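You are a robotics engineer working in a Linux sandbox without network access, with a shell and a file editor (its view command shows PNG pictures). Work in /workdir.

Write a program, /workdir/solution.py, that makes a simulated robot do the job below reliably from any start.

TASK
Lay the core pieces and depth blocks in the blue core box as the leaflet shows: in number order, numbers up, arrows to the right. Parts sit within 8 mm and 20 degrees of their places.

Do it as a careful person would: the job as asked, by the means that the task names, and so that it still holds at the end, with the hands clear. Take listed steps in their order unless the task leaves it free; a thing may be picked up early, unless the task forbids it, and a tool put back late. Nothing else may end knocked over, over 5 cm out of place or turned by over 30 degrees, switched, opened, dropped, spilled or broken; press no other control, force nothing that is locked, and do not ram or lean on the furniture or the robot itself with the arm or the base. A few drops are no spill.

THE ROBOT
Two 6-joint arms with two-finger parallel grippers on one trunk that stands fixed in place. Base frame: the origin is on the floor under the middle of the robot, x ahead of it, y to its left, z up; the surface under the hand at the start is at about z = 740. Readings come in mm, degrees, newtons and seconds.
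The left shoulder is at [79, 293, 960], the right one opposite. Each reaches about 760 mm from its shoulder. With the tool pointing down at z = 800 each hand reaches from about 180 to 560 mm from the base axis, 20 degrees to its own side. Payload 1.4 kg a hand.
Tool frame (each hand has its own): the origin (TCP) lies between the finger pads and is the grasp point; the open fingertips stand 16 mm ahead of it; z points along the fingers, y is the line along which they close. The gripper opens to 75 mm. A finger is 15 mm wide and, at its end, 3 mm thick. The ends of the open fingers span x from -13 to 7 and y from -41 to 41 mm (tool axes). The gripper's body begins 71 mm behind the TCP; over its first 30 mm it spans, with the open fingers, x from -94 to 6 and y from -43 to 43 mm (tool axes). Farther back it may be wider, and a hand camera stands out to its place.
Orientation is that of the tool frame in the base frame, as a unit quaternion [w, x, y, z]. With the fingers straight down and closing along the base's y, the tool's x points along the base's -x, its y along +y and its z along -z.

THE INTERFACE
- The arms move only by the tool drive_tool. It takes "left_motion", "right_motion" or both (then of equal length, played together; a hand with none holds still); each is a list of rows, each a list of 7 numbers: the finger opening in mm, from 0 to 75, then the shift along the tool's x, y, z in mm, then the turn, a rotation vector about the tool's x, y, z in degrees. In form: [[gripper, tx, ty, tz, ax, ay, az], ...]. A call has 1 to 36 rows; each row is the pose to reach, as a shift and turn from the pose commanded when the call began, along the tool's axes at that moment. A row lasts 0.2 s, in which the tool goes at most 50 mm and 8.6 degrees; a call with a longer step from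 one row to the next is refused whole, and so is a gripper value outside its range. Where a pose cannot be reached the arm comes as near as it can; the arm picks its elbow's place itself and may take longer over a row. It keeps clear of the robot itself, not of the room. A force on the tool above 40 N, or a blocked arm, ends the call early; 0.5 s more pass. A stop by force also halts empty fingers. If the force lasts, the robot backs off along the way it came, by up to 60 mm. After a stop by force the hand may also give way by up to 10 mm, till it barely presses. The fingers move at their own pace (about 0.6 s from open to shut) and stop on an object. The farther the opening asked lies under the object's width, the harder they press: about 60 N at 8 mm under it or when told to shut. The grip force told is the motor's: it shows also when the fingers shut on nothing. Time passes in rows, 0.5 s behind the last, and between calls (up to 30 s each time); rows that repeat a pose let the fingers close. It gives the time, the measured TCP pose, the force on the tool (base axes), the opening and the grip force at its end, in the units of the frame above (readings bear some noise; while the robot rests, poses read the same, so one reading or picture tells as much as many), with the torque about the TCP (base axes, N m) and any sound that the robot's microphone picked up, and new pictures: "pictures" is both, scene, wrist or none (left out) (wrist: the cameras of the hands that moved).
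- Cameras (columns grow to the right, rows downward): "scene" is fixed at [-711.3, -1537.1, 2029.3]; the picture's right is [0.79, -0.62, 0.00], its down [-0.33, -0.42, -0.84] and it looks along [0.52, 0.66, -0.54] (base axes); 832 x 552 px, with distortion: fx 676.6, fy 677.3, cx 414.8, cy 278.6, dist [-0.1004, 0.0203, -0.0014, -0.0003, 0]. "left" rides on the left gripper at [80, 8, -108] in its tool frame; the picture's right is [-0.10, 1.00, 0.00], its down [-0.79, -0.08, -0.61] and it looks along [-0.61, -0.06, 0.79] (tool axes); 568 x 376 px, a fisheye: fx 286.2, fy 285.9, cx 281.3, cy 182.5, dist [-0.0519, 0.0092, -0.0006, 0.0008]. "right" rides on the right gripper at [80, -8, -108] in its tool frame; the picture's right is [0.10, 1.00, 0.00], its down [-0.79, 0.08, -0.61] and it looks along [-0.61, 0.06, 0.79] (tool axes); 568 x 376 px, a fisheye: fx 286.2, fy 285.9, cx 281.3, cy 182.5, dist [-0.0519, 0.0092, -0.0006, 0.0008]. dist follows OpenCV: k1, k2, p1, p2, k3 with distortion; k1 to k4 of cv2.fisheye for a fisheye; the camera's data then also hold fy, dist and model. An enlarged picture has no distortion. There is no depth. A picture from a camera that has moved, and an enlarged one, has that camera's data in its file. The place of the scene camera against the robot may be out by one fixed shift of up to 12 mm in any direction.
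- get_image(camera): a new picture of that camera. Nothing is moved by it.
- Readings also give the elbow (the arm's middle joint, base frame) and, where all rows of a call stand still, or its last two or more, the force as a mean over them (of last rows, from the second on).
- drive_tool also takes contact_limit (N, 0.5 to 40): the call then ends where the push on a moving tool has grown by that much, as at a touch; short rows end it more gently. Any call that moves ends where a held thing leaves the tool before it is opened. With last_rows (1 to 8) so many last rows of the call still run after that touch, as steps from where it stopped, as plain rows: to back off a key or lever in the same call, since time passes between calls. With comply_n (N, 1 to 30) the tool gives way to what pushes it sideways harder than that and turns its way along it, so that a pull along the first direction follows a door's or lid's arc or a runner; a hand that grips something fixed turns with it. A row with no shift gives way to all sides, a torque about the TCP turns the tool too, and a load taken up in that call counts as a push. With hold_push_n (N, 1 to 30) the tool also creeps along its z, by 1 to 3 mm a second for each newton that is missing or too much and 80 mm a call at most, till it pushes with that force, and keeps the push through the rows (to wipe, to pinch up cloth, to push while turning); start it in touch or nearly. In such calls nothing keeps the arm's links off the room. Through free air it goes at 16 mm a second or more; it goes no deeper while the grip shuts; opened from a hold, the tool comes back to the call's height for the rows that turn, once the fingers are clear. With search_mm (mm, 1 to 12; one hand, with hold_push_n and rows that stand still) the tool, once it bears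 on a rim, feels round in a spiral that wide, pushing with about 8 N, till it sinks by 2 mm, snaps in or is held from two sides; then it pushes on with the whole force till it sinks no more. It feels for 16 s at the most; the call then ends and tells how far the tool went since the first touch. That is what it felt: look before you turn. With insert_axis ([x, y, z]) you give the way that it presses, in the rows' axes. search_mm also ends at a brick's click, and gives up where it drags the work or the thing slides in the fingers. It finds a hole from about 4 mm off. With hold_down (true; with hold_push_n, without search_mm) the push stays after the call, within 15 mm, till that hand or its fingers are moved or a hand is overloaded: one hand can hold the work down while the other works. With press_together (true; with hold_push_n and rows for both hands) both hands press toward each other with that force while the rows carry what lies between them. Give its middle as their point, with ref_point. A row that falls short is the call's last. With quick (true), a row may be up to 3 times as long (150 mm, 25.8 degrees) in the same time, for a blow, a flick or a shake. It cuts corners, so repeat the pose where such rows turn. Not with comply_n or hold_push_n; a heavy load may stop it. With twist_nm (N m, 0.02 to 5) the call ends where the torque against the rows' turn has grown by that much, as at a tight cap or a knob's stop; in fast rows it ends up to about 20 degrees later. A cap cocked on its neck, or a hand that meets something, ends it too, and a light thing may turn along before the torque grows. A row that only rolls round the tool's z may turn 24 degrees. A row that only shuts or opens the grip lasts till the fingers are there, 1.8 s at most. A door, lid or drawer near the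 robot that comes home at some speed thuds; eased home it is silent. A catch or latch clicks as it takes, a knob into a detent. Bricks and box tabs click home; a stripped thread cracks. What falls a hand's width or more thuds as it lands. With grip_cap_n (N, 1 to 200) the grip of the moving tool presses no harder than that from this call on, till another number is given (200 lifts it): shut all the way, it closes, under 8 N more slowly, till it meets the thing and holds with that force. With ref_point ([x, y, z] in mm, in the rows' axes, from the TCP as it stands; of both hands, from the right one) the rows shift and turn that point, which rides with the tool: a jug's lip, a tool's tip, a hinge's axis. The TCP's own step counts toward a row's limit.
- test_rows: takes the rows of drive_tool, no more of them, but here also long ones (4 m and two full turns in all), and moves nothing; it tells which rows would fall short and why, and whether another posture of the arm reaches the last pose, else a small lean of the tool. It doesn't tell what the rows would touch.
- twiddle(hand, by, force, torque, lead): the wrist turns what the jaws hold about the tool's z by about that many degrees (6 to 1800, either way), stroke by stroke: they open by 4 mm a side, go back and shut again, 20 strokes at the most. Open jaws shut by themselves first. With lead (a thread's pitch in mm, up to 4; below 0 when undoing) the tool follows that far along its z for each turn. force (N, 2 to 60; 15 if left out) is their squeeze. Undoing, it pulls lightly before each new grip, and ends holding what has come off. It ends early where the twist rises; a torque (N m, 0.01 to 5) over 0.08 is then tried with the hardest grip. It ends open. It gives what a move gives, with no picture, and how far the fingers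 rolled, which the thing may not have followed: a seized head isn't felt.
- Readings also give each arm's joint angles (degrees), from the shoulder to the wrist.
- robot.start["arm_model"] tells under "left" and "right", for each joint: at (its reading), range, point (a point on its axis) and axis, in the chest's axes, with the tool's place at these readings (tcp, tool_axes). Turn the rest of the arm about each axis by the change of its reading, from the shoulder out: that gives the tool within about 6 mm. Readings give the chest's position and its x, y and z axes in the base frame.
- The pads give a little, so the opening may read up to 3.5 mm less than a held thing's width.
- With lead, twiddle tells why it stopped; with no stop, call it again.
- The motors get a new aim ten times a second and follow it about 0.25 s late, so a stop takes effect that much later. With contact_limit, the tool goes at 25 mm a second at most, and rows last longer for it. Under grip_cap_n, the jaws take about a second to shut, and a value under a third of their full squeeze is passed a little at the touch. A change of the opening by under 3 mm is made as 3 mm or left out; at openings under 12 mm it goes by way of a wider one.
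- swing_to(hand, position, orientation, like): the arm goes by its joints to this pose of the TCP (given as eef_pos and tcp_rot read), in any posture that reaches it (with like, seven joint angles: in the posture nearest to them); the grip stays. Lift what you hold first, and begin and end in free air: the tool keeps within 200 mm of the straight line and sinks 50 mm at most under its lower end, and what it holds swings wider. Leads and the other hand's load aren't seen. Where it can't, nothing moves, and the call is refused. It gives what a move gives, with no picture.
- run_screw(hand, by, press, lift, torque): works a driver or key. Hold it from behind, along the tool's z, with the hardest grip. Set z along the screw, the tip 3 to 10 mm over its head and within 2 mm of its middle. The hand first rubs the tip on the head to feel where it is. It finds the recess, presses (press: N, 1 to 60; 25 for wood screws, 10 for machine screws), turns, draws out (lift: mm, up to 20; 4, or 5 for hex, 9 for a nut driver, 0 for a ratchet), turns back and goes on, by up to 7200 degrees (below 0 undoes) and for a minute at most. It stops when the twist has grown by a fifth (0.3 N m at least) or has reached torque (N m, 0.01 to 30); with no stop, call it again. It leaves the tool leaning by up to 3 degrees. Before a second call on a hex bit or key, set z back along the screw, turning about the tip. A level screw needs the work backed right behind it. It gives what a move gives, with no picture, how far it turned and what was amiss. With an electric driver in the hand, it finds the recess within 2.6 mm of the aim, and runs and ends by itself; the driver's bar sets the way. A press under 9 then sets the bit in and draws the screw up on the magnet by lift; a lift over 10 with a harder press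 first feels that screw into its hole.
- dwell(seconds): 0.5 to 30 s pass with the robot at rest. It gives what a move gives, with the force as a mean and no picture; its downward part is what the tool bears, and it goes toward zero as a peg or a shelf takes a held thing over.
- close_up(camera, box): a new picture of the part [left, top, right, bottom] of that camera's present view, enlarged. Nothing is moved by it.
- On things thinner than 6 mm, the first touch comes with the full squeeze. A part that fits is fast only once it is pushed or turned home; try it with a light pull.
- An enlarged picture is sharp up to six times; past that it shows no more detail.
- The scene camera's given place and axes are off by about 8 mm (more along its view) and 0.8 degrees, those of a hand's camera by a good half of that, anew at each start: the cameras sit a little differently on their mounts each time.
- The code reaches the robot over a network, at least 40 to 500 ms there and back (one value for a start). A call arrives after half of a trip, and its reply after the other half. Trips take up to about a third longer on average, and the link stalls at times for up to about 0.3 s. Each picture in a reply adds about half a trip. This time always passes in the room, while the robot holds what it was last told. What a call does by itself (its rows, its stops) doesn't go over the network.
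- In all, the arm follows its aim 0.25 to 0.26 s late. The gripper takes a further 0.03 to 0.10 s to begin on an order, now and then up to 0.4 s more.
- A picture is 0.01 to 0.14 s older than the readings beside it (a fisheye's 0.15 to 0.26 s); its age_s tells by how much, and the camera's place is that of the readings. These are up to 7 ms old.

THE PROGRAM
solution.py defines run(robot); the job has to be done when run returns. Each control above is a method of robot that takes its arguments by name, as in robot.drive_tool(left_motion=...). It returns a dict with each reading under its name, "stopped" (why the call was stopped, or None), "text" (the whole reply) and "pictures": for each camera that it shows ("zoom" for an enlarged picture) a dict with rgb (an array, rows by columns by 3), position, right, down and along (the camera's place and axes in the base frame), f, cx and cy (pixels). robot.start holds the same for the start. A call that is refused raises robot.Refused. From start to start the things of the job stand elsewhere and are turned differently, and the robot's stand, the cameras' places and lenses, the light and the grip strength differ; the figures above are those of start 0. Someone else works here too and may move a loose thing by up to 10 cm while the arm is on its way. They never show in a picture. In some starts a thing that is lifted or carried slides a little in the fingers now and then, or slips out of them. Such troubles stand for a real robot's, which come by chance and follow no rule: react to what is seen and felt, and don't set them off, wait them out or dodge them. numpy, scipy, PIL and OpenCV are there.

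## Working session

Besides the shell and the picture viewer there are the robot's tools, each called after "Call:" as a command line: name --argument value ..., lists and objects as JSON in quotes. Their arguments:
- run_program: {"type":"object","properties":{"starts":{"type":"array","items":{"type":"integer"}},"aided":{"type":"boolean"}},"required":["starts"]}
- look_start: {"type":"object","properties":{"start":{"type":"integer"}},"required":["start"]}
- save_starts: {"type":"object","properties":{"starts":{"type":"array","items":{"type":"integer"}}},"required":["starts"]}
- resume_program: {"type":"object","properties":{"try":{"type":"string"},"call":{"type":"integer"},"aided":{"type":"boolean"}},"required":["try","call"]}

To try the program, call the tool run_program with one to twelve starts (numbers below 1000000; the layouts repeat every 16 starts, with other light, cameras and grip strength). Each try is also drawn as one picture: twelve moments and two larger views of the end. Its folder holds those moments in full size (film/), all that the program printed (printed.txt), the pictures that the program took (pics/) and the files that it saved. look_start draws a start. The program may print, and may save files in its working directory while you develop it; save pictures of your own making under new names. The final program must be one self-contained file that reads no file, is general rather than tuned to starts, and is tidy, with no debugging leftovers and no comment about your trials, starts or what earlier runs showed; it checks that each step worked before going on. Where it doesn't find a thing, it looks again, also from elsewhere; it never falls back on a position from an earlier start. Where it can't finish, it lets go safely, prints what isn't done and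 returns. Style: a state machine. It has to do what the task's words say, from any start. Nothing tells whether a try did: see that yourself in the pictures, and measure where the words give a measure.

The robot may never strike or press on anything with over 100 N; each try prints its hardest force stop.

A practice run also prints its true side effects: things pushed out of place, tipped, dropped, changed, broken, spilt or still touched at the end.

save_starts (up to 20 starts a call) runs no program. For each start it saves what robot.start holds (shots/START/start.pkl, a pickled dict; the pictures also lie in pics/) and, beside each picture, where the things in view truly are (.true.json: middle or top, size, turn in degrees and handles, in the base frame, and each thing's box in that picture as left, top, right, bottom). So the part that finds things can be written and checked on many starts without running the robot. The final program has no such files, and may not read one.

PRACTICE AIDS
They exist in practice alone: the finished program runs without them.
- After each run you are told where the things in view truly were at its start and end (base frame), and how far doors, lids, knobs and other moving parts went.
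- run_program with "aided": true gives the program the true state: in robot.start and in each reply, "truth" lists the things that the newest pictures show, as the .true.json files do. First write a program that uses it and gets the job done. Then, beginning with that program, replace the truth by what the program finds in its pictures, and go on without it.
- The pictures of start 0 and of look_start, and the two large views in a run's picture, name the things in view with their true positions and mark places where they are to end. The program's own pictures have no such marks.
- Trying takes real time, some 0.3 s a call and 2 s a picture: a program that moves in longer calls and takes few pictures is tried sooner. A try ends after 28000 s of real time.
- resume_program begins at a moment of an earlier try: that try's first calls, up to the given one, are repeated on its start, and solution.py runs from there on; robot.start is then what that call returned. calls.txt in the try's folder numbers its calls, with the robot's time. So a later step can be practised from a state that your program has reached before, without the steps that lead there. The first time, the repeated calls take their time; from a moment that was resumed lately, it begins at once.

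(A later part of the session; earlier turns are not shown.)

```bash
cd /workdir; ls; cat build.sh; wc -l src/*; cat src/1_head.py src/2_geometry.py src/3_things.py
```

```text
build.sh
dev
pics
runs
shots
solution.py
src
start0
#!/bin/bash
# build.sh [extra dev files...]
cd /workdir; cat src/[0-9]*.py "$@" > solution.py
   78 src/1_head.py
  144 src/2_geometry.py
  138 src/3_things.py
  177 src/4_arm.py
  167 src/5_view.py
  188 src/6_world.py
  218 src/7_parts.py
  224 src/8_plan.py
  296 src/9_job.py
 1630 total
"""Lay the core pieces and depth blocks in the core box, as the leaflet shows.

The hand cameras find the box, the two trays and every part by fitting their edges and
reading the numbers. The same pictures teach the program how far each arm is from where
it is read. A state machine (class Job) then moves one part at a time, by way of a free
channel where one hand cannot do it in one go, and looks after every step.

Lengths are in mm and angles in degrees. A pose is a 4 x 4 matrix. In the frame of the
box, a tray or a part, x runs along the channels (the way of the arrows) and z is up.
"""
from dataclasses import dataclass
from enum import Enum, auto
from itertools import product

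import cv2
import numpy as np
from numpy.linalg import inv, norm
from scipy.spatial.transform import Rotation

TABLE = 740.0
RADIUS = 21.0
BLOCK_TOP = 23.0
RIGHTWARD = -90.0
ROWS = (71.6, 3.6, -64.4)

# The leaflet, in its order: mark, material, row, place along the row, length, end slants.
LEAFLET = (
    ("12.0", "green", 0, -153.5, 24.0, 0, 0),
    ("1", "sandstone", 0, -108.4, 61.2, 0, 0.44),
    ("2", "sandstone", 0, -31.4, 86.0, 0.44, -0.29),
    ("3", "sandstone", 0, 49.9, 69.2, -0.29, 0.37),
    ("4", "mudstone", 0, 126.4, 77.9, 0.37, 0),
    ("5", "mudstone", 1, -123.8, 82.7, 0, -0.44),
    ("6", "mudstone", 1, -50.8, 57.1, -0.44, 0),
    ("12.4", "yellow", 1, -7.5, 24.0, 0, 0),
    ("7", "limestone", 1, 52.8, 91.3, 0, 0.32),
    ("8", "limestone", 1, 133.2, 64.3, 0.32, 0),
    ("9", "limestone", 2, -129.2, 72.3, 0, -0.37),
    ("10", "shale", 2, -60.8, 59.1, -0.37, 0),
    ("12.7", "orange", 2, -16.5, 24.0, 0, 0),
    ("11", "shale", 2, 40.2, 85.0, 0, 0.49),
    ("12", "shale", 2, 112.2, 52.9, 0.49, 0),
    ("12.9", "pink", 2, 153.5, 24.0, 0, 0),
)

# Pen strokes of the handwriting, for characters 21.5 high, and the arrow on a core piece.
STROKES = {
    "0": "9.5,9 1,0 0,-6.5 6,-8 13.5,-4 9.5,8.5",
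    "1": "1.5,8 3,2.5 0,-8.5",
    "2": "1.5,7.5 8.5,8.5 13,5 0,-8.5 15.5,-6.5",
    "3": "0,7 13,8.5 3.5,1 11.5,-2 11,-7 1,-8.5",
    "4": "0,5.5 2,0 11,1.5; 8.5,8.5 5.5,-8",
    "5": "15,6.5 3,7.5 0,3 9.5,-3 8.5,-8 0.5,-7.5",
    "6": "8,9 3,3 0,-7 3,-9 11,-5 9,-1 3.5,-4.5",
    "7": "0,8 9,7.5 10,2 4.5,-8; 1.5,-2 13.5,-0.5",
    "8": "6.5,7.5 2.5,8.5 0,4 7,-5.5 4.5,-9 0.5,-6.5 1.5,-2 11,5 11,8",
    "9": "9.5,3 0,1.5 0,5 6,9 9,6 6.5,-8",
    ".": "-4,-8 -3.5,-8.5",
}
ARROW = np.array([(2.7, -1.2), (12.2, -1.2), (12.2, -6.8), (21.1, 0), (12.2, 6.8), (12.2, 1.2), (2.7, 1.2)])

# Colours against that of the table: log(red / green), log(blue / green), log brightness.
COLOURS = {
    "table": (0, 0, -0.1),
    "box": (-0.2, 0.5, -0.3),
    "tray": (0.14, 0.09, -0.1),
    "sandstone": (0.36, -0.28, 0),
    "mudstone": (0.62, -0.03, -0.3),
    "limestone": (0.18, 0.03, 0.3),
    "shale": (0.14, 0.15, -0.5),
    "green": (-0.4, -0.34, -0.4),
    "yellow": (0.31, -0.8, 0),
    "orange": (0.65, -0.55, -0.2),
    "pink": (0.48, 0.23, 0.1),
}
WHITE_INK_ON = ("mudstone", "shale")


# ---------------------------------------------------------------------------- geometry


def pose(shift=(0, 0, 0), turn=(0, 0, 0)):
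    """The pose, or array of poses, with these shifts and rotation vectors."""
    shift, turn = np.broadcast_arrays(np.asarray(shift, float), np.asarray(turn, float))
    result = np.zeros(shift.shape[:-1] + (4, 4))
    matrices = Rotation.from_rotvec(np.radians(turn).reshape(-1, 3)).as_matrix()
    result[..., :3, :3] = matrices.reshape(shift.shape + (3,))
    result[..., :3, 3] = shift
    result[..., 3, 3] = 1
    return result


def turned(x=0, y=0, z=0):
    return pose(turn=(x, y, z))


def shifted(x=0, y=0, z=0):
    return pose((x, y, z))


def frame(axes, origin):
    """The pose with these (nearly square) x, y and z axes."""
    result = pose(origin)
    result[:3, :3] = Rotation.from_matrix(np.transpose(axes)).as_matrix()
    return result


def twist(transform):
    """Shift and rotation vector of one pose."""
    return np.r_[transform[:3, 3], Rotation.from_matrix(transform[:3, :3]).as_rotvec(degrees=True)]


def difference(new, old):
    """Shift and rotation vector, in base axes, from one pose to another."""
    return np.r_[new[:3, 3] - old[:3, 3], twist(new @ inv(old))[3:]]


def apply(transform, points):
    return points @ transform[..., :3, :3].swapaxes(-1, -2) + transform[..., :3, 3][..., None, :]


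def local(transform, point):
    return (point - transform[:3, 3]) @ transform[:3, :3]


def unit(vectors):
    return vectors / np.maximum(norm(vectors, axis=-1, keepdims=True), 1e-9)


def dot(a, b):
    return (a * b).sum(-1)


def angle_about(axis, a, b):
    return np.degrees(np.arctan2(dot(np.cross(a, b), axis), dot(a, b) - dot(a, axis) * dot(b, axis)))


def grid(*ranges):
    return np.stack(np.meshgrid(*ranges), -1)


def spaced(a, b, step):
    """Points at about that step on the line from a to b."""
    count = max(1, round(norm(b - a) / step))
    return a + (b - a) * ((np.arange(count) + 0.5) / count)[:, None]


class Prism:
    """A convex (y, z) section drawn along x between two upright, maybe slanted, end faces."""

    def __init__(self, section, start, end, slants=(0, 0), step=5):
        section = np.array(section, float)
        count = len(section)
        self.ends = [np.c_[x + slant * section[:, 0], section] for x, slant in zip((start, end), slants)]
        first, last = self.ends
        sides = np.roll(section, -1, 0) - section
        self.normals = unit(np.vstack([np.c_[np.zeros(count), sides[:, 1], -sides[:, 0]],
                                       (-1, slants[0], 0), (1, -slants[1], 0)]))
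        self.offsets = dot(self.normals, np.vstack([first, first[0], last[0]]))
        points, tangents, faces = [], [], []
        for i in range(count):
            j = (i + 1) % count
            for a, b, pair in ((first[i], last[i], ((i - 1) % count, i)),
                               (first[i], first[j], (i, count)), (last[i], last[j], (i, count + 1))):
                line = spaced(a, b, step)
                points.extend(line)
                tangents.extend([unit(b - a)] * len(line))
                faces.extend([pair] * len(line))
        self.points, self.tangents, self.faces = np.array(points), np.array(tangents), np.array(faces)
        self.sharp = dot(self.normals[self.faces[:, 0]], self.normals[self.faces[:, 1]]) < 0.9

    def edges(self, eye):
        """Points and directions of the outline and of the sharp edges that face the eye."""
        facing = (self.normals @ eye > self.offsets)[self.faces]
        shown = (facing[:, 0] != facing[:, 1]) | (facing[:, 0] & self.sharp)
        return self.points[shown], self.tangents[shown]

    def hides(self, eye, points, grow):
        speed = self.normals @ (points - eye).T
        crossing = (self.offsets + grow - self.normals @ eye)[:, None] / np.where(abs(speed) < 1e-9, 1e-9, speed)
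        enters = np.where(speed < -1e-9, crossing, 0).max(0)
        leaves = np.where(speed < -1e-9, 1, crossing).min(0)
        return enters < np.minimum(leaves, 1)

    def distance(self, points):
        return (self.normals @ points.T - self.offsets[:, None]).max(0)


class Body:
    """A rigid thing made of prisms; its pose is None while it is not known."""

    pose = None

    def __init__(self, prisms):
        self.prisms = prisms
        self.corners = np.vstack([ring for prism in prisms for ring in prism.ends])
        self.low, self.high = self.corners.min(0), self.corners.max(0)
        self.size = norm(self.corners, axis=1).max()

    def edges(self, eye):
        """Points and directions, in the body's frame, of edges seen from an eye in that frame."""
        points, tangents = zip(*(prism.edges(eye) for prism in self.prisms))
        return np.vstack(points), np.vstack(tangents)

    def hides(self, eye, points, grow=0.0):
        """Which of the points the body hides from the eye."""
        eye, points = local(self.pose, eye), local(self.pose, points)
        hidden = norm(np.cross(unit(points - eye), eye), axis=1) < self.size + 2 * abs(grow)
        if hidden.any():
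            hidden[hidden] = np.any([prism.hides(eye, points[hidden], grow) for prism in self.prisms], 0)
        return hidden

    def distance(self, points, far=12.0):
        """How far the points lie outside the body, up to far."""
        points = local(self.pose, points)
        near = ((points > self.low - far) & (points < self.high + far)).all(-1)
        result = np.full(near.shape, far)
        if near.any():
            result[near] = np.min([prism.distance(points[near]) for prism in self.prisms], 0).clip(max=far)
        return result


# ------------------------------------------------------------------------------ things


def slab(x0, x1, y0, y1, height):
    return Prism([(y0, 0), (y1, 0), (y1, height), (y0, height)], x0, x1)


class Holder(Body):
    """The box or a tray: walls round V-shaped channels."""

    def __init__(self, colour, channels, half_length, floor, walls):
        self.colour, self.channels, self.half_length = colour, channels, half_length
        self.seat = floor + RADIUS
        first, last = min(channels) - 34, max(channels) + 34
        ribs = [Prism([(max(y - 22, first), floor), (min(y + 22, last), floor),
                       (min(y + 8.15, last), floor + 14.1), (max(y - 8.15, first), floor + 14.1)],
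                      -half_length, half_length) for y in np.arange(first, last + 1, 68)]
        bottom = slab(-half_length - 1, half_length + 1, first - 1, last + 1, floor)
        super().__init__(walls + ribs + [bottom])

    def seat_pose(self, channel, along):
        """The pose of a part that lies in this channel with its number up."""
        return self.pose @ shifted(along, channel, self.seat)


def core_box():
    walls = [slab(-179.5, 179.5, -111, -97.7, 23.5), slab(-179.5, 179.5, 106, 111, 60),
             slab(-179.5, -167.8, -97.7, 106, 35), slab(167.8, 179.5, -97.7, 106, 35)]
    return Holder("box", ROWS, 167.8, 8.3, walls)


def tray():
    walls = [slab(-124.8, 124.8, -138.7, -136, 17.6), slab(-124.8, 124.8, 136, 138.7, 17.6),
             slab(-124.8, -122.1, -136, 136, 17.6), slab(122.1, 124.8, -136, 136, 17.6)]
    return Holder("tray", (102, 34, -34, -102), 122.1, 4.0, walls)


def written(text, width):
    """The text's strokes, centred and shrunk to that width, and the breadth of the pen."""
    strokes, cursor = [], 0.0
    for character in text:
        glyph = [np.array([point.split(",") for point in stroke.split()], float) + (cursor, 0)
                 for stroke in STROKES[character].split(";")]
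        strokes += glyph
        cursor = np.vstack(glyph)[:, 0].max() + 7
    span = cursor - 7
    scale = min(1.0, width / (span + 4.6))
    return [(stroke - (span / 2, 0)) * scale for stroke in strokes], 4.6 * scale


class Part(Body):
    """A core piece or a depth block. Its origin is the middle of its axis."""

    def __init__(self, mark, material, row, along, length, *slants):
        self.mark, self.material, self.row, self.along, self.length = mark, material, row, along, length
        self.is_block = "." in mark
        self.name = f"depth block {mark}" if self.is_block else f"core piece {mark}"
        self.holder = None
        self.rest = None
        self.last_seen = None
        self.sighted_in = None
        angles = np.radians(np.arange(180, 361, 15) if self.is_block else np.arange(0, 360, 10))
        section = RADIUS * np.c_[np.cos(angles), np.sin(angles)]
        if self.is_block:
            section = np.vstack([section, (RADIUS, BLOCK_TOP), (-RADIUS, BLOCK_TOP)])
        super().__init__([Prism(section, -length / 2, length / 2, slants, step=3)])
        self.surface, self.areas = self.patches()
        self.arrow = ARROW * (min(1.0, length / 59.5), 1)
        self.template = self.draw_mark()

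    @property
    def pose(self):
        return self.rest if self.holder is None else self.holder.pose @ self.rest

    def put(self, where, holder=None):
        """Note where the part is, in which holder it is seated, or (None) that it is lost."""
        self.holder = holder
        self.rest = where if holder is None else inv(holder.pose) @ where

    def skin(self, flat):
        """The points of the marked surface at these (along, across) places."""
        along, across = flat[..., 0], flat[..., 1]
        if self.is_block:
            return np.stack([along, across, np.full_like(along, BLOCK_TOP)], -1)
        return np.stack([along, RADIUS * np.sin(across / RADIUS), RADIUS * np.cos(across / RADIUS)], -1)

    def patches(self):
        """Points spread over the surface, each with its outward area vector."""
        prism = self.prisms[0]
        first, last = (ring[::1 if self.is_block else 2] for ring in prism.ends)
        points, areas = [], []
        for i in range(len(first)):
            side = first[i] - first[i - 1]
            lines = list(zip(spaced(first[i - 1], first[i], 7), spaced(last[i - 1], last[i], 7)))
            for a, b in lines:
                strip = spaced(a, b, 6)
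                points.extend(strip)
                areas.extend([np.cross(side, b - a) / len(lines) / len(strip)] * len(strip))
        for ring, normal in zip(prism.ends, prism.normals[-2:]):
            y, z = grid(np.arange(-18, 19, 6.0), np.arange(-18, 19, 6.0)).reshape(-1, 2).T
            face = np.c_[(normal @ ring[0] - normal[1] * y) / normal[0], y, z]
            face = face[prism.distance(face) < 0.1]
            points.extend(face)
            areas.extend([36 * normal / abs(normal[0])] * len(face))
        return np.array(points), np.array(areas)

    def draw_mark(self):
        """The mark as brightness on the unrolled skin, two pixels to the mm."""
        half = np.array((9, 18) if self.is_block else (24, 13))
        canvas = np.zeros(half[::-1] * 20, np.float32)

        def pixels(points):
            return np.round((points + half) * 10 - 0.5).astype(np.int32)

        if self.is_block:
            strokes, pen = written(self.mark, 29.5)
            strokes = [stroke[:, ::-1] * (-1, 1) - (1, 0) for stroke in strokes]
        else:
            squeeze = self.arrow[0, 0] / ARROW[0, 0]
            strokes, pen = written(self.mark, 21 * squeeze)
            strokes = [stroke - (9.8 * squeeze, 0) for stroke in strokes]
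            cv2.fillPoly(canvas, [pixels(self.arrow)], 1)
        cv2.polylines(canvas, [pixels(stroke) for stroke in strokes], False, 1, round(pen * 10))
        canvas = cv2.resize(canvas, None, fx=0.2, fy=0.2, interpolation=cv2.INTER_AREA)
        return cv2.GaussianBlur(canvas, (0, 0), 1) * (1 if self.material in WHITE_INK_ON else -1)

    def edges(self, eye):
        points, tangents = super().edges(eye)
        if self.is_block:
            return points, tangents
        sides = list(zip(self.arrow, np.roll(self.arrow, 1, 0)))
        flat = np.vstack([spaced(a, b, 1.5) for a, b in sides])
        ahead = np.vstack([spaced(a, b, 1.5) + unit(b - a) * 0.1 for a, b in sides])
        arrow = self.skin(flat)
        facing = dot(unit(arrow * (0, 1, 1)), unit(eye - arrow)) > 0.3
        return np.vstack([points, arrow[facing]]), np.vstack([tangents, unit(self.skin(ahead) - arrow)[facing]])
```

```bash
cd /workdir; cat src/4_arm.py src/5_view.py
```

```text
# -------------------------------------------------------------------------------- arms

JOINTS = [0, 1, 3, 4, 5, 6]
DOWN = turned(y=180)
FINGERTIP = (6.3, 1.58, 13.5)
PAD = 10.0
# One finger, with y counted from its pad, and the palm and the camera behind it (tool axes).
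FINGER = np.array([(6.5, 0, 15), (6.5, 3, 15), (-5.5, 0, 15), (-5.5, 3, 15),
                   (9, 0, -60), (9, 21, -60), (-58, 0, -60), (-58, 21, -60)], float)
PALM = grid((-94, 12), (-64, 64), (-62, -88)).reshape(-1, 3)
CAMERA_BODY = grid((55, 105), (-30, 30), (-85, -115)).reshape(-1, 3)


class Chain:
    """The joints of one arm; both directions work on whole arrays."""

    def __init__(self, start, side):
        model = start["arm_model"][side]
        chest = frame(start["chest axes"], start["chest position"])
        self.rest = np.array(model["at"], float)[JOINTS]
        self.limits = np.array(model["range"], float)[JOINTS]
        self.points = apply(chest, np.array(model["point"], float)[JOINTS])
        self.axes = unit(np.array(model["axis"], float)[JOINTS] @ chest[:3, :3].T)
        self.tool = chest @ frame(model["tool_axes"], model["tcp"])
        self.wrist = self.points[5] + self.axes[5] * (self.axes[5] @ (self.points[4] - self.points[5]))
        self.upper, self.fore = np.diff(self.points[1:4], axis=0)
        self.bend = angle_about(self.axes[1], self.upper, self.fore)
        self.limits[2, 0] = self.rest[2] - self.bend + 12

    def hinge(self, joint, angle):
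        turn = pose(turn=np.multiply.outer(angle, self.axes[joint]))
        turn[..., :3, 3] = self.points[joint] - turn[..., :3, :3] @ self.points[joint]
        return turn

    def forward(self, angles):
        tool = self.tool
        for joint in reversed(range(6)):
            tool = self.hinge(joint, angles[..., joint] - self.rest[joint]) @ tool
        return tool

    def solve(self, tool):
        """Joint angles with the elbow up; out of reach, the elbow comes out straight."""
        base, pitch, _, _, swing, roll = self.axes
        motion = tool @ inv(self.tool)
        wrist = motion[..., :3, :3] @ self.wrist + motion[..., :3, 3]
        q1 = angle_about(base, self.wrist - self.points[0], wrist - self.points[0])
        motion = self.hinge(0, -q1) @ motion
        pointing = motion[..., :3, :3] @ roll
        total = angle_about(pitch, np.cross(pitch, roll), np.cross(pitch, pointing))
        rest = self.hinge(1, -total)[..., :3, :3] @ motion[..., :3, :3]
        q5 = angle_about(swing, roll, rest @ roll)
        q6 = angle_about(roll, swing, self.hinge(4, -q5)[..., :3, :3] @ rest @ swing)
        span = (motion[..., :3, :3] @ self.wrist + motion[..., :3, 3] - self.points[1]
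                - self.hinge(1, total)[..., :3, :3] @ (self.wrist - self.points[3]))
        upper, fore = norm(self.upper), norm(self.fore)
        cosine = (dot(span, span) - upper ** 2 - fore ** 2) / (2 * upper * fore)
        q3 = np.degrees(np.arccos(cosine.clip(-1, 1))) - self.bend
        q2 = angle_about(pitch, self.upper + self.hinge(2, q3)[..., :3, :3] @ self.fore, span)
        return (np.stack([q1, q2, q3, total - q2 - q3, q5, q6], -1) + self.rest + 180) % 360 - 180

    def margin(self, angles):
        """How far the joint nearest to a limit stays from it."""
        return np.minimum(angles - self.limits[:, 0], self.limits[:, 1] - angles).min(-1)


class Arm:
    """One arm. Its methods take true tool poses and undo the arm's error.

    The error has 17 numbers: six joint offsets, shift and lean of the shoulder, and
    shift and turn of the camera on its mount.
    """

    ERROR_MEAN = np.r_[np.zeros(10), -0.8, np.zeros(6)]
    ERROR_SPREAD = np.array([1.5, 1.5, 1.5, 3, 2, 2, 12, 8, 6, 0.3, 0.3, 4, 4, 4, 0.6, 0.6, 0.6])

    def __init__(self, robot, side):
        self.robot, self.side = robot, side
        self.sign = 1 if side == "left" else -1
        self.chain = Chain(robot.start, side)
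        self.mount = frame([(-0.097 * self.sign, 0.995, 0), (-0.787, -0.077 * self.sign, -0.612),
                            (-0.609, -0.06 * self.sign, 0.791)], (79.8, 7.8 * self.sign, -107.5))
        self.error = self.ERROR_MEAN.copy()
        self.drift = np.eye(4)
        self.reply = robot.start
        self.opening = 75.0
        self.knows_fingers = False

    @property
    def gap(self):
        return self.reply[self.side + "_finger_gap"]

    @property
    def reading(self):
        w, x, y, z = self.reply[self.side + "_tcp_rot"]
        return frame(Rotation.from_quat((x, y, z, w)).as_matrix().T, self.reply[self.side + "_eef_pos"])

    @property
    def tool(self):
        """The true pose of the tool."""
        return self.drift @ self.tool_at(self.chain.solve(self.reading), self.error)

    def fingertips(self):
        tip = np.array(FINGERTIP) + (0, self.gap / 2, 0)
        return np.array([tip * (1, -1, 1), tip])

    def shoulder(self, error):
        pivot = self.chain.points[0]
        return pose(pivot + error[6:9], (error[9], error[10], 0)) @ pose(-pivot)

    def tool_at(self, angles, error):
        return self.shoulder(error) @ self.chain.forward(angles + error[:6])

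    def camera_mount(self, error):
        return self.mount @ pose(error[11:14], error[14:17])

    def angles_for(self, tools):
        """The joint readings at which the tool truly has these poses."""
        return self.chain.solve(inv(self.shoulder(self.error)) @ tools) - self.error[:6]

    def follow(self, tools, **options):
        """Drive through the poses, one a row. Tells whether nothing stopped the arm."""
        readings = self.chain.forward(self.angles_for(inv(self.drift) @ np.array(tools)))
        origin = self.chain.forward(self.chain.solve(self.reading))
        for first in range(0, len(readings), 36):
            batch = readings[first:first + 36]
            rows = [[self.opening] + twist(inv(origin) @ reading).tolist() for reading in batch]
            self.reply = self.robot.drive_tool(**{self.side + "_motion": rows}, **options)
            if self.reply["stopped"]:
                return False
            origin = batch[-1]
        return True

    def move(self, *waypoints, step=15.0, **options):
        """Go in straight lines through the waypoints."""
        rows, here = [], self.tool
        for waypoint in waypoints:
            change = twist(inv(here) @ waypoint)
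            count = int(max(norm(change[:3]) / step, norm(change[3:]) / 4)) + 1
            shares = np.linspace(0, 1, count + 1)[1:, None]
            rows.extend(here @ pose(shares * change[:3], shares * change[3:]))
            here = waypoint
        return self.follow(rows + [here], **options)

    def settle(self, target, tolerance=1.0, **options):
        """Take up what the soft joints have left between the tool and the target."""
        for _ in range(3):
            miss = difference(target, self.tool)
            if norm(miss[:3]) < tolerance and norm(miss[3:]) < tolerance:
                break
            if not self.move(target, **options):
                return False
        return True

    def travel(self, target, height):
        """Rise to that height, cross over to the target, and come down on it."""
        here = self.tool
        start, end = (shifted(z=max(0.0, height - tool[2, 3])) @ tool for tool in (here, target))
        first, last = self.angles_for(np.array([start, end]))
        count = int(max(norm(end[:3, 3] - start[:3, 3]) / 22, abs(last - first).max() / 5,
                        abs(last - first).sum() / 7)) + 2
        shares = (1 - np.cos(np.linspace(0, np.pi, count + 1)[1:, None])) / 4
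        shares += np.linspace(0, 0.5, count + 1)[1:, None]
        crossing = self.tool_at(first + shares * (last - first), self.error)
        crossing[:, :3, 3] = start[:3, 3] + shares * (end[:3, 3] - start[:3, 3])
        rise = [shifted(z=z) @ here for z in np.arange(0, start[2, 3] - here[2, 3], 15)[1:]]
        fall = [shifted(z=-z) @ end for z in np.arange(0, end[2, 3] - target[2, 3], 12)[1:]]
        self.drift = np.eye(4)
        return self.follow(rise + [start] + list(crossing) + fall + [target, target])

    def set_fingers(self, opening):
        self.opening = float(opening)
        self.reply = self.robot.drive_tool(**{self.side + "_motion": [[self.opening] + [0.0] * 6] * 3})

    def picture(self, box):
        return self.robot.close_up(camera=self.side, box=box)["pictures"]["zoom"]


# ---------------------------------------------------------------------------- pictures

WIDE = [84, 0, 484, 200]
FINGERTIPS = [150, 110, 420, 330]
SIGHT = 560.0


def blurred(image, sigma):
    return cv2.GaussianBlur(image.astype(np.float32), (0, 0), sigma)


def lookup(image, pixels):
    """The image's values at these pixels; zero outside it."""
    flat = pixels.reshape(-1, 2).astype(np.float32).clip(-9, 9999)
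    padded = np.pad(flat, ((0, 256 - len(flat) % 256), (0, 0))).reshape(-1, 256, 2)
    values = cv2.remap(image, padded, None, cv2.INTER_LINEAR)
    return values.reshape((-1,) + image.shape[2:])[:len(flat)].reshape(pixels.shape[:-1] + image.shape[2:])


def classify(rgb):
    """For each pixel the index of its colour in COLOURS, with the table as the reference."""
    logs = np.log(blurred(rgb, 1.2) + 8)
    shades = np.stack([logs[..., 0] - logs[..., 1], logs[..., 2] - logs[..., 1], logs.mean(-1)], -1)
    samples = shades[::4, ::4][shades[::4, ::4, 2] > 4.2]
    table = np.array([-0.16, -0.15, 4.85])
    for radius in (0.1, 0.08, 0.05, 0.05, 0.04):
        near = norm(samples[:, :2] - table[:2], axis=1) < radius
        if near.sum() > 50:
            table = np.median(samples[near], 0)
    weights = np.array([1, 1, 0.14])
    colours = ((np.array(list(COLOURS.values())) + table) * weights).astype(np.float32)
    return ((shades * weights.astype(np.float32)) @ colours.T - dot(colours, colours) / 2).argmax(-1)


class View:
    """An enlarged, undistorted picture of a hand camera."""

    def __init__(self, arm, picture):
        self.arm, self.rgb = arm, picture["rgb"]
        self.focal, self.centre = picture["f"], np.array([picture["cx"], picture["cy"]])
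        self.image = np.log(blurred(self.rgb, 0.7) + 25)
        self.labels = classify(self.rgb)
        reading = frame([picture[axis] for axis in ("right", "down", "along")], picture["position"])
        self.angles = arm.chain.solve(reading @ inv(arm.mount))
        self.pose = arm.camera_mount(arm.error)
        self.free = np.pad(np.ones(np.array(self.labels.shape) - 6, np.float32), 3)
        finger = FINGER + (0, arm.gap / 2, 0)
        doubt = 2 if arm.knows_fingers else 7
        for corners in (finger, finger * (1, -1, 1), PALM):
            grown = (corners[:, None] + doubt * np.vstack([np.eye(3), -np.eye(3)])).reshape(-1, 3)
            self.paint(self.free, grown, 0)
        self.pose = arm.tool_at(self.angles, arm.error) @ self.pose

    @property
    def eye(self):
        return self.pose[:3, 3]

    def project(self, points):
        seen = local(self.pose, points)
        return self.focal * seen[..., :2] / np.maximum(seen[..., 2:], 1) + self.centre

    def paint(self, image, corners, value):
        hull = cv2.convexHull(self.project(corners).clip(-4000, 4000).round().astype(np.int32))
        cv2.fillConvexPoly(image, hull, value)

    def showing(self, *colours):
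        return np.isin(self.labels, [list(COLOURS).index(colour) for colour in colours]).astype(np.float32)

    def sees(self, points, obstacles):
        """Which points are in the picture and hidden by neither the hand nor an obstacle."""
        seen = (lookup(self.free, self.project(points)) > 0.99) & (norm(points - self.eye, axis=1) < SIGHT)
        nearer = points + unit(self.eye - points)
        for body in obstacles:
            if seen.any():
                seen[seen] = ~body.hides(self.eye, nearer[seen], 1.0 if isinstance(body, Part) else -0.1)
        return seen

    def edges(self, body, where, obstacles):
        """The edge points and directions that should show of the body at that pose."""
        points, tangents = body.edges(local(where, self.eye))
        points, tangents = apply(where, points), tangents @ where[:3, :3].T
        seen = self.sees(points, obstacles)
        return points[seen], tangents[seen]

    def across(self, points, tangents):
        """Pixels of edge points, with unit vectors along and across the edge."""
        pixels = self.project(points)
        along = unit(self.project(points + tangents * 0.5) - pixels)
        return pixels, along, along[:, ::-1] * (1, -1)

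    def match_edges(self, points, tangents, reach):
        """For each edge point the pixel of the likeliest step in colour, the normal, and whether found."""
        pixels, along, normals = self.across(points, tangents)
        offsets = np.arange(-reach - 1, reach + 1.1, 0.5)
        lines = pixels[:, None] + offsets[:, None] * normals[:, None]
        profile = sum(lookup(self.image, lines + side * along[:, None]) for side in (-1.5, 0, 1.5)) / 3
        step = norm(profile[:, 2:] - profile[:, :-2], axis=2)
        before, middle, after, offsets = step[:, :-2], step[:, 1:-1], step[:, 2:], offsets[2:-2]
        peaks = (middle >= before) & (middle > after) & (middle > 0.025)
        merit = peaks * (np.minimum(middle, 0.12) + 0.1 * middle) * np.exp(-(offsets / reach) ** 2)
        best = np.arange(len(points)), merit.argmax(1)
        curve = np.minimum(before[best] - 2 * middle[best] + after[best], -1e-6)
        offset = offsets[best[1]] + (0.25 * (before[best] - after[best]) / curve).clip(-0.5, 0.5)
        return pixels + offset[:, None] * normals, normals, peaks.any(1)

    def match_outline(self, points, tangents, region, reach):
        """Like match_edges, for an outline that has the region on the side opposite its normals."""
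        pixels, _, normals = self.across(points, tangents)
        band = 8
        offsets = np.arange(-reach - band, reach + band + 1.0)
        lines = pixels[:, None] + offsets[:, None] * normals[:, None]
        inside = np.cumsum(lookup(region, lines), 1)
        hidden = np.cumsum(lookup(self.free, lines) < 0.99, 1)
        step = (2 * inside[:, band:-band] - inside[:, :-2 * band] - inside[:, 2 * band:]) / band
        step[hidden[:, 2 * band:] > hidden[:, :-2 * band]] = 0
        offsets = offsets[band:-band]
        best = (step * np.exp(-0.5 * (offsets / reach) ** 2)).argmax(1)
        return pixels + (offsets[best, None] + 0.5) * normals, normals, step[np.arange(len(points)), best] > 0.5

    def misfit(self, points, pixels, normals):
        """How far the pixels lie from the points' images along the normals, and the gradient of that."""
        seen = local(self.pose, points)
        slope = np.c_[normals, -dot(normals, seen[:, :2]) / seen[:, 2]] * self.focal / seen[:, 2:]
        return dot(pixels - self.project(points), normals), slope @ self.pose[:3, :3].T

    def agreement(self, points, tangents):
        """The share of the edge points at which the picture has an edge."""
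        pixels, normals, found = self.match_edges(points, tangents, 3)
        misses = self.misfit(points, pixels, normals)[0]
        return (found * np.exp(-0.5 * (misses / 1.1) ** 2)).sum() / max(len(points), 1)

    def from_above(self, image, height, step):
        """The image as a map of a level plane, and the places of its cells."""
        places = grid(np.arange(60.0, 800, step), np.arange(-760.0, 760, step), [height])[:, :, 0]
        near = norm(places - self.eye, axis=-1) < 1.3 * SIGHT
        return lookup(image * self.free, self.project(places)) * near, places

    def fingertips(self):
        """The pixels of both fingertips, left to right, as seen against the blue box."""
        blue = cv2.resize(self.rgb[..., 2].astype(np.float32), None, fx=4, fy=4, interpolation=cv2.INTER_CUBIC)
        mount = self.arm.camera_mount(self.arm.error)
        tips = []
        for tip in self.arm.fingertips():
            column, row = (self.project(local(mount, tip) @ self.pose[:3, :3].T + self.eye) * 4).astype(int)
            left, top = column - 200, row - 200
            window = blue[top:top + 480, left:left + 400]
            level = (np.percentile(window[-60:], 10) + np.percentile(window[:60], 30)) / 2
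            _, regions, stats, _ = cv2.connectedComponentsWithStats((window < level).astype(np.uint8))
            if len(stats) < 2:
                return None
            rows, columns = np.nonzero(regions == 1 + stats[1:, cv2.CC_STAT_AREA].argmax())
            point = columns[rows < rows.min() + 16]
            if rows.min() == 0 or np.ptp(point) > 70:
                return None
            tips.append(((left + point.mean() + 0.5) / 4 - 0.5, (top + rows.min()) / 4 - 0.5))
        return np.array(tips)


def twist_rows(points, gradients, pivot):
    """How misfits change with a shift of the points and a turn of them about the pivot."""
    return np.c_[gradients, np.radians(np.cross(points - pivot, gradients))]


def trust(misses, reach):
    return 1 / (1 + (misses / max(0.5, reach / 3)) ** 2) ** 2
```

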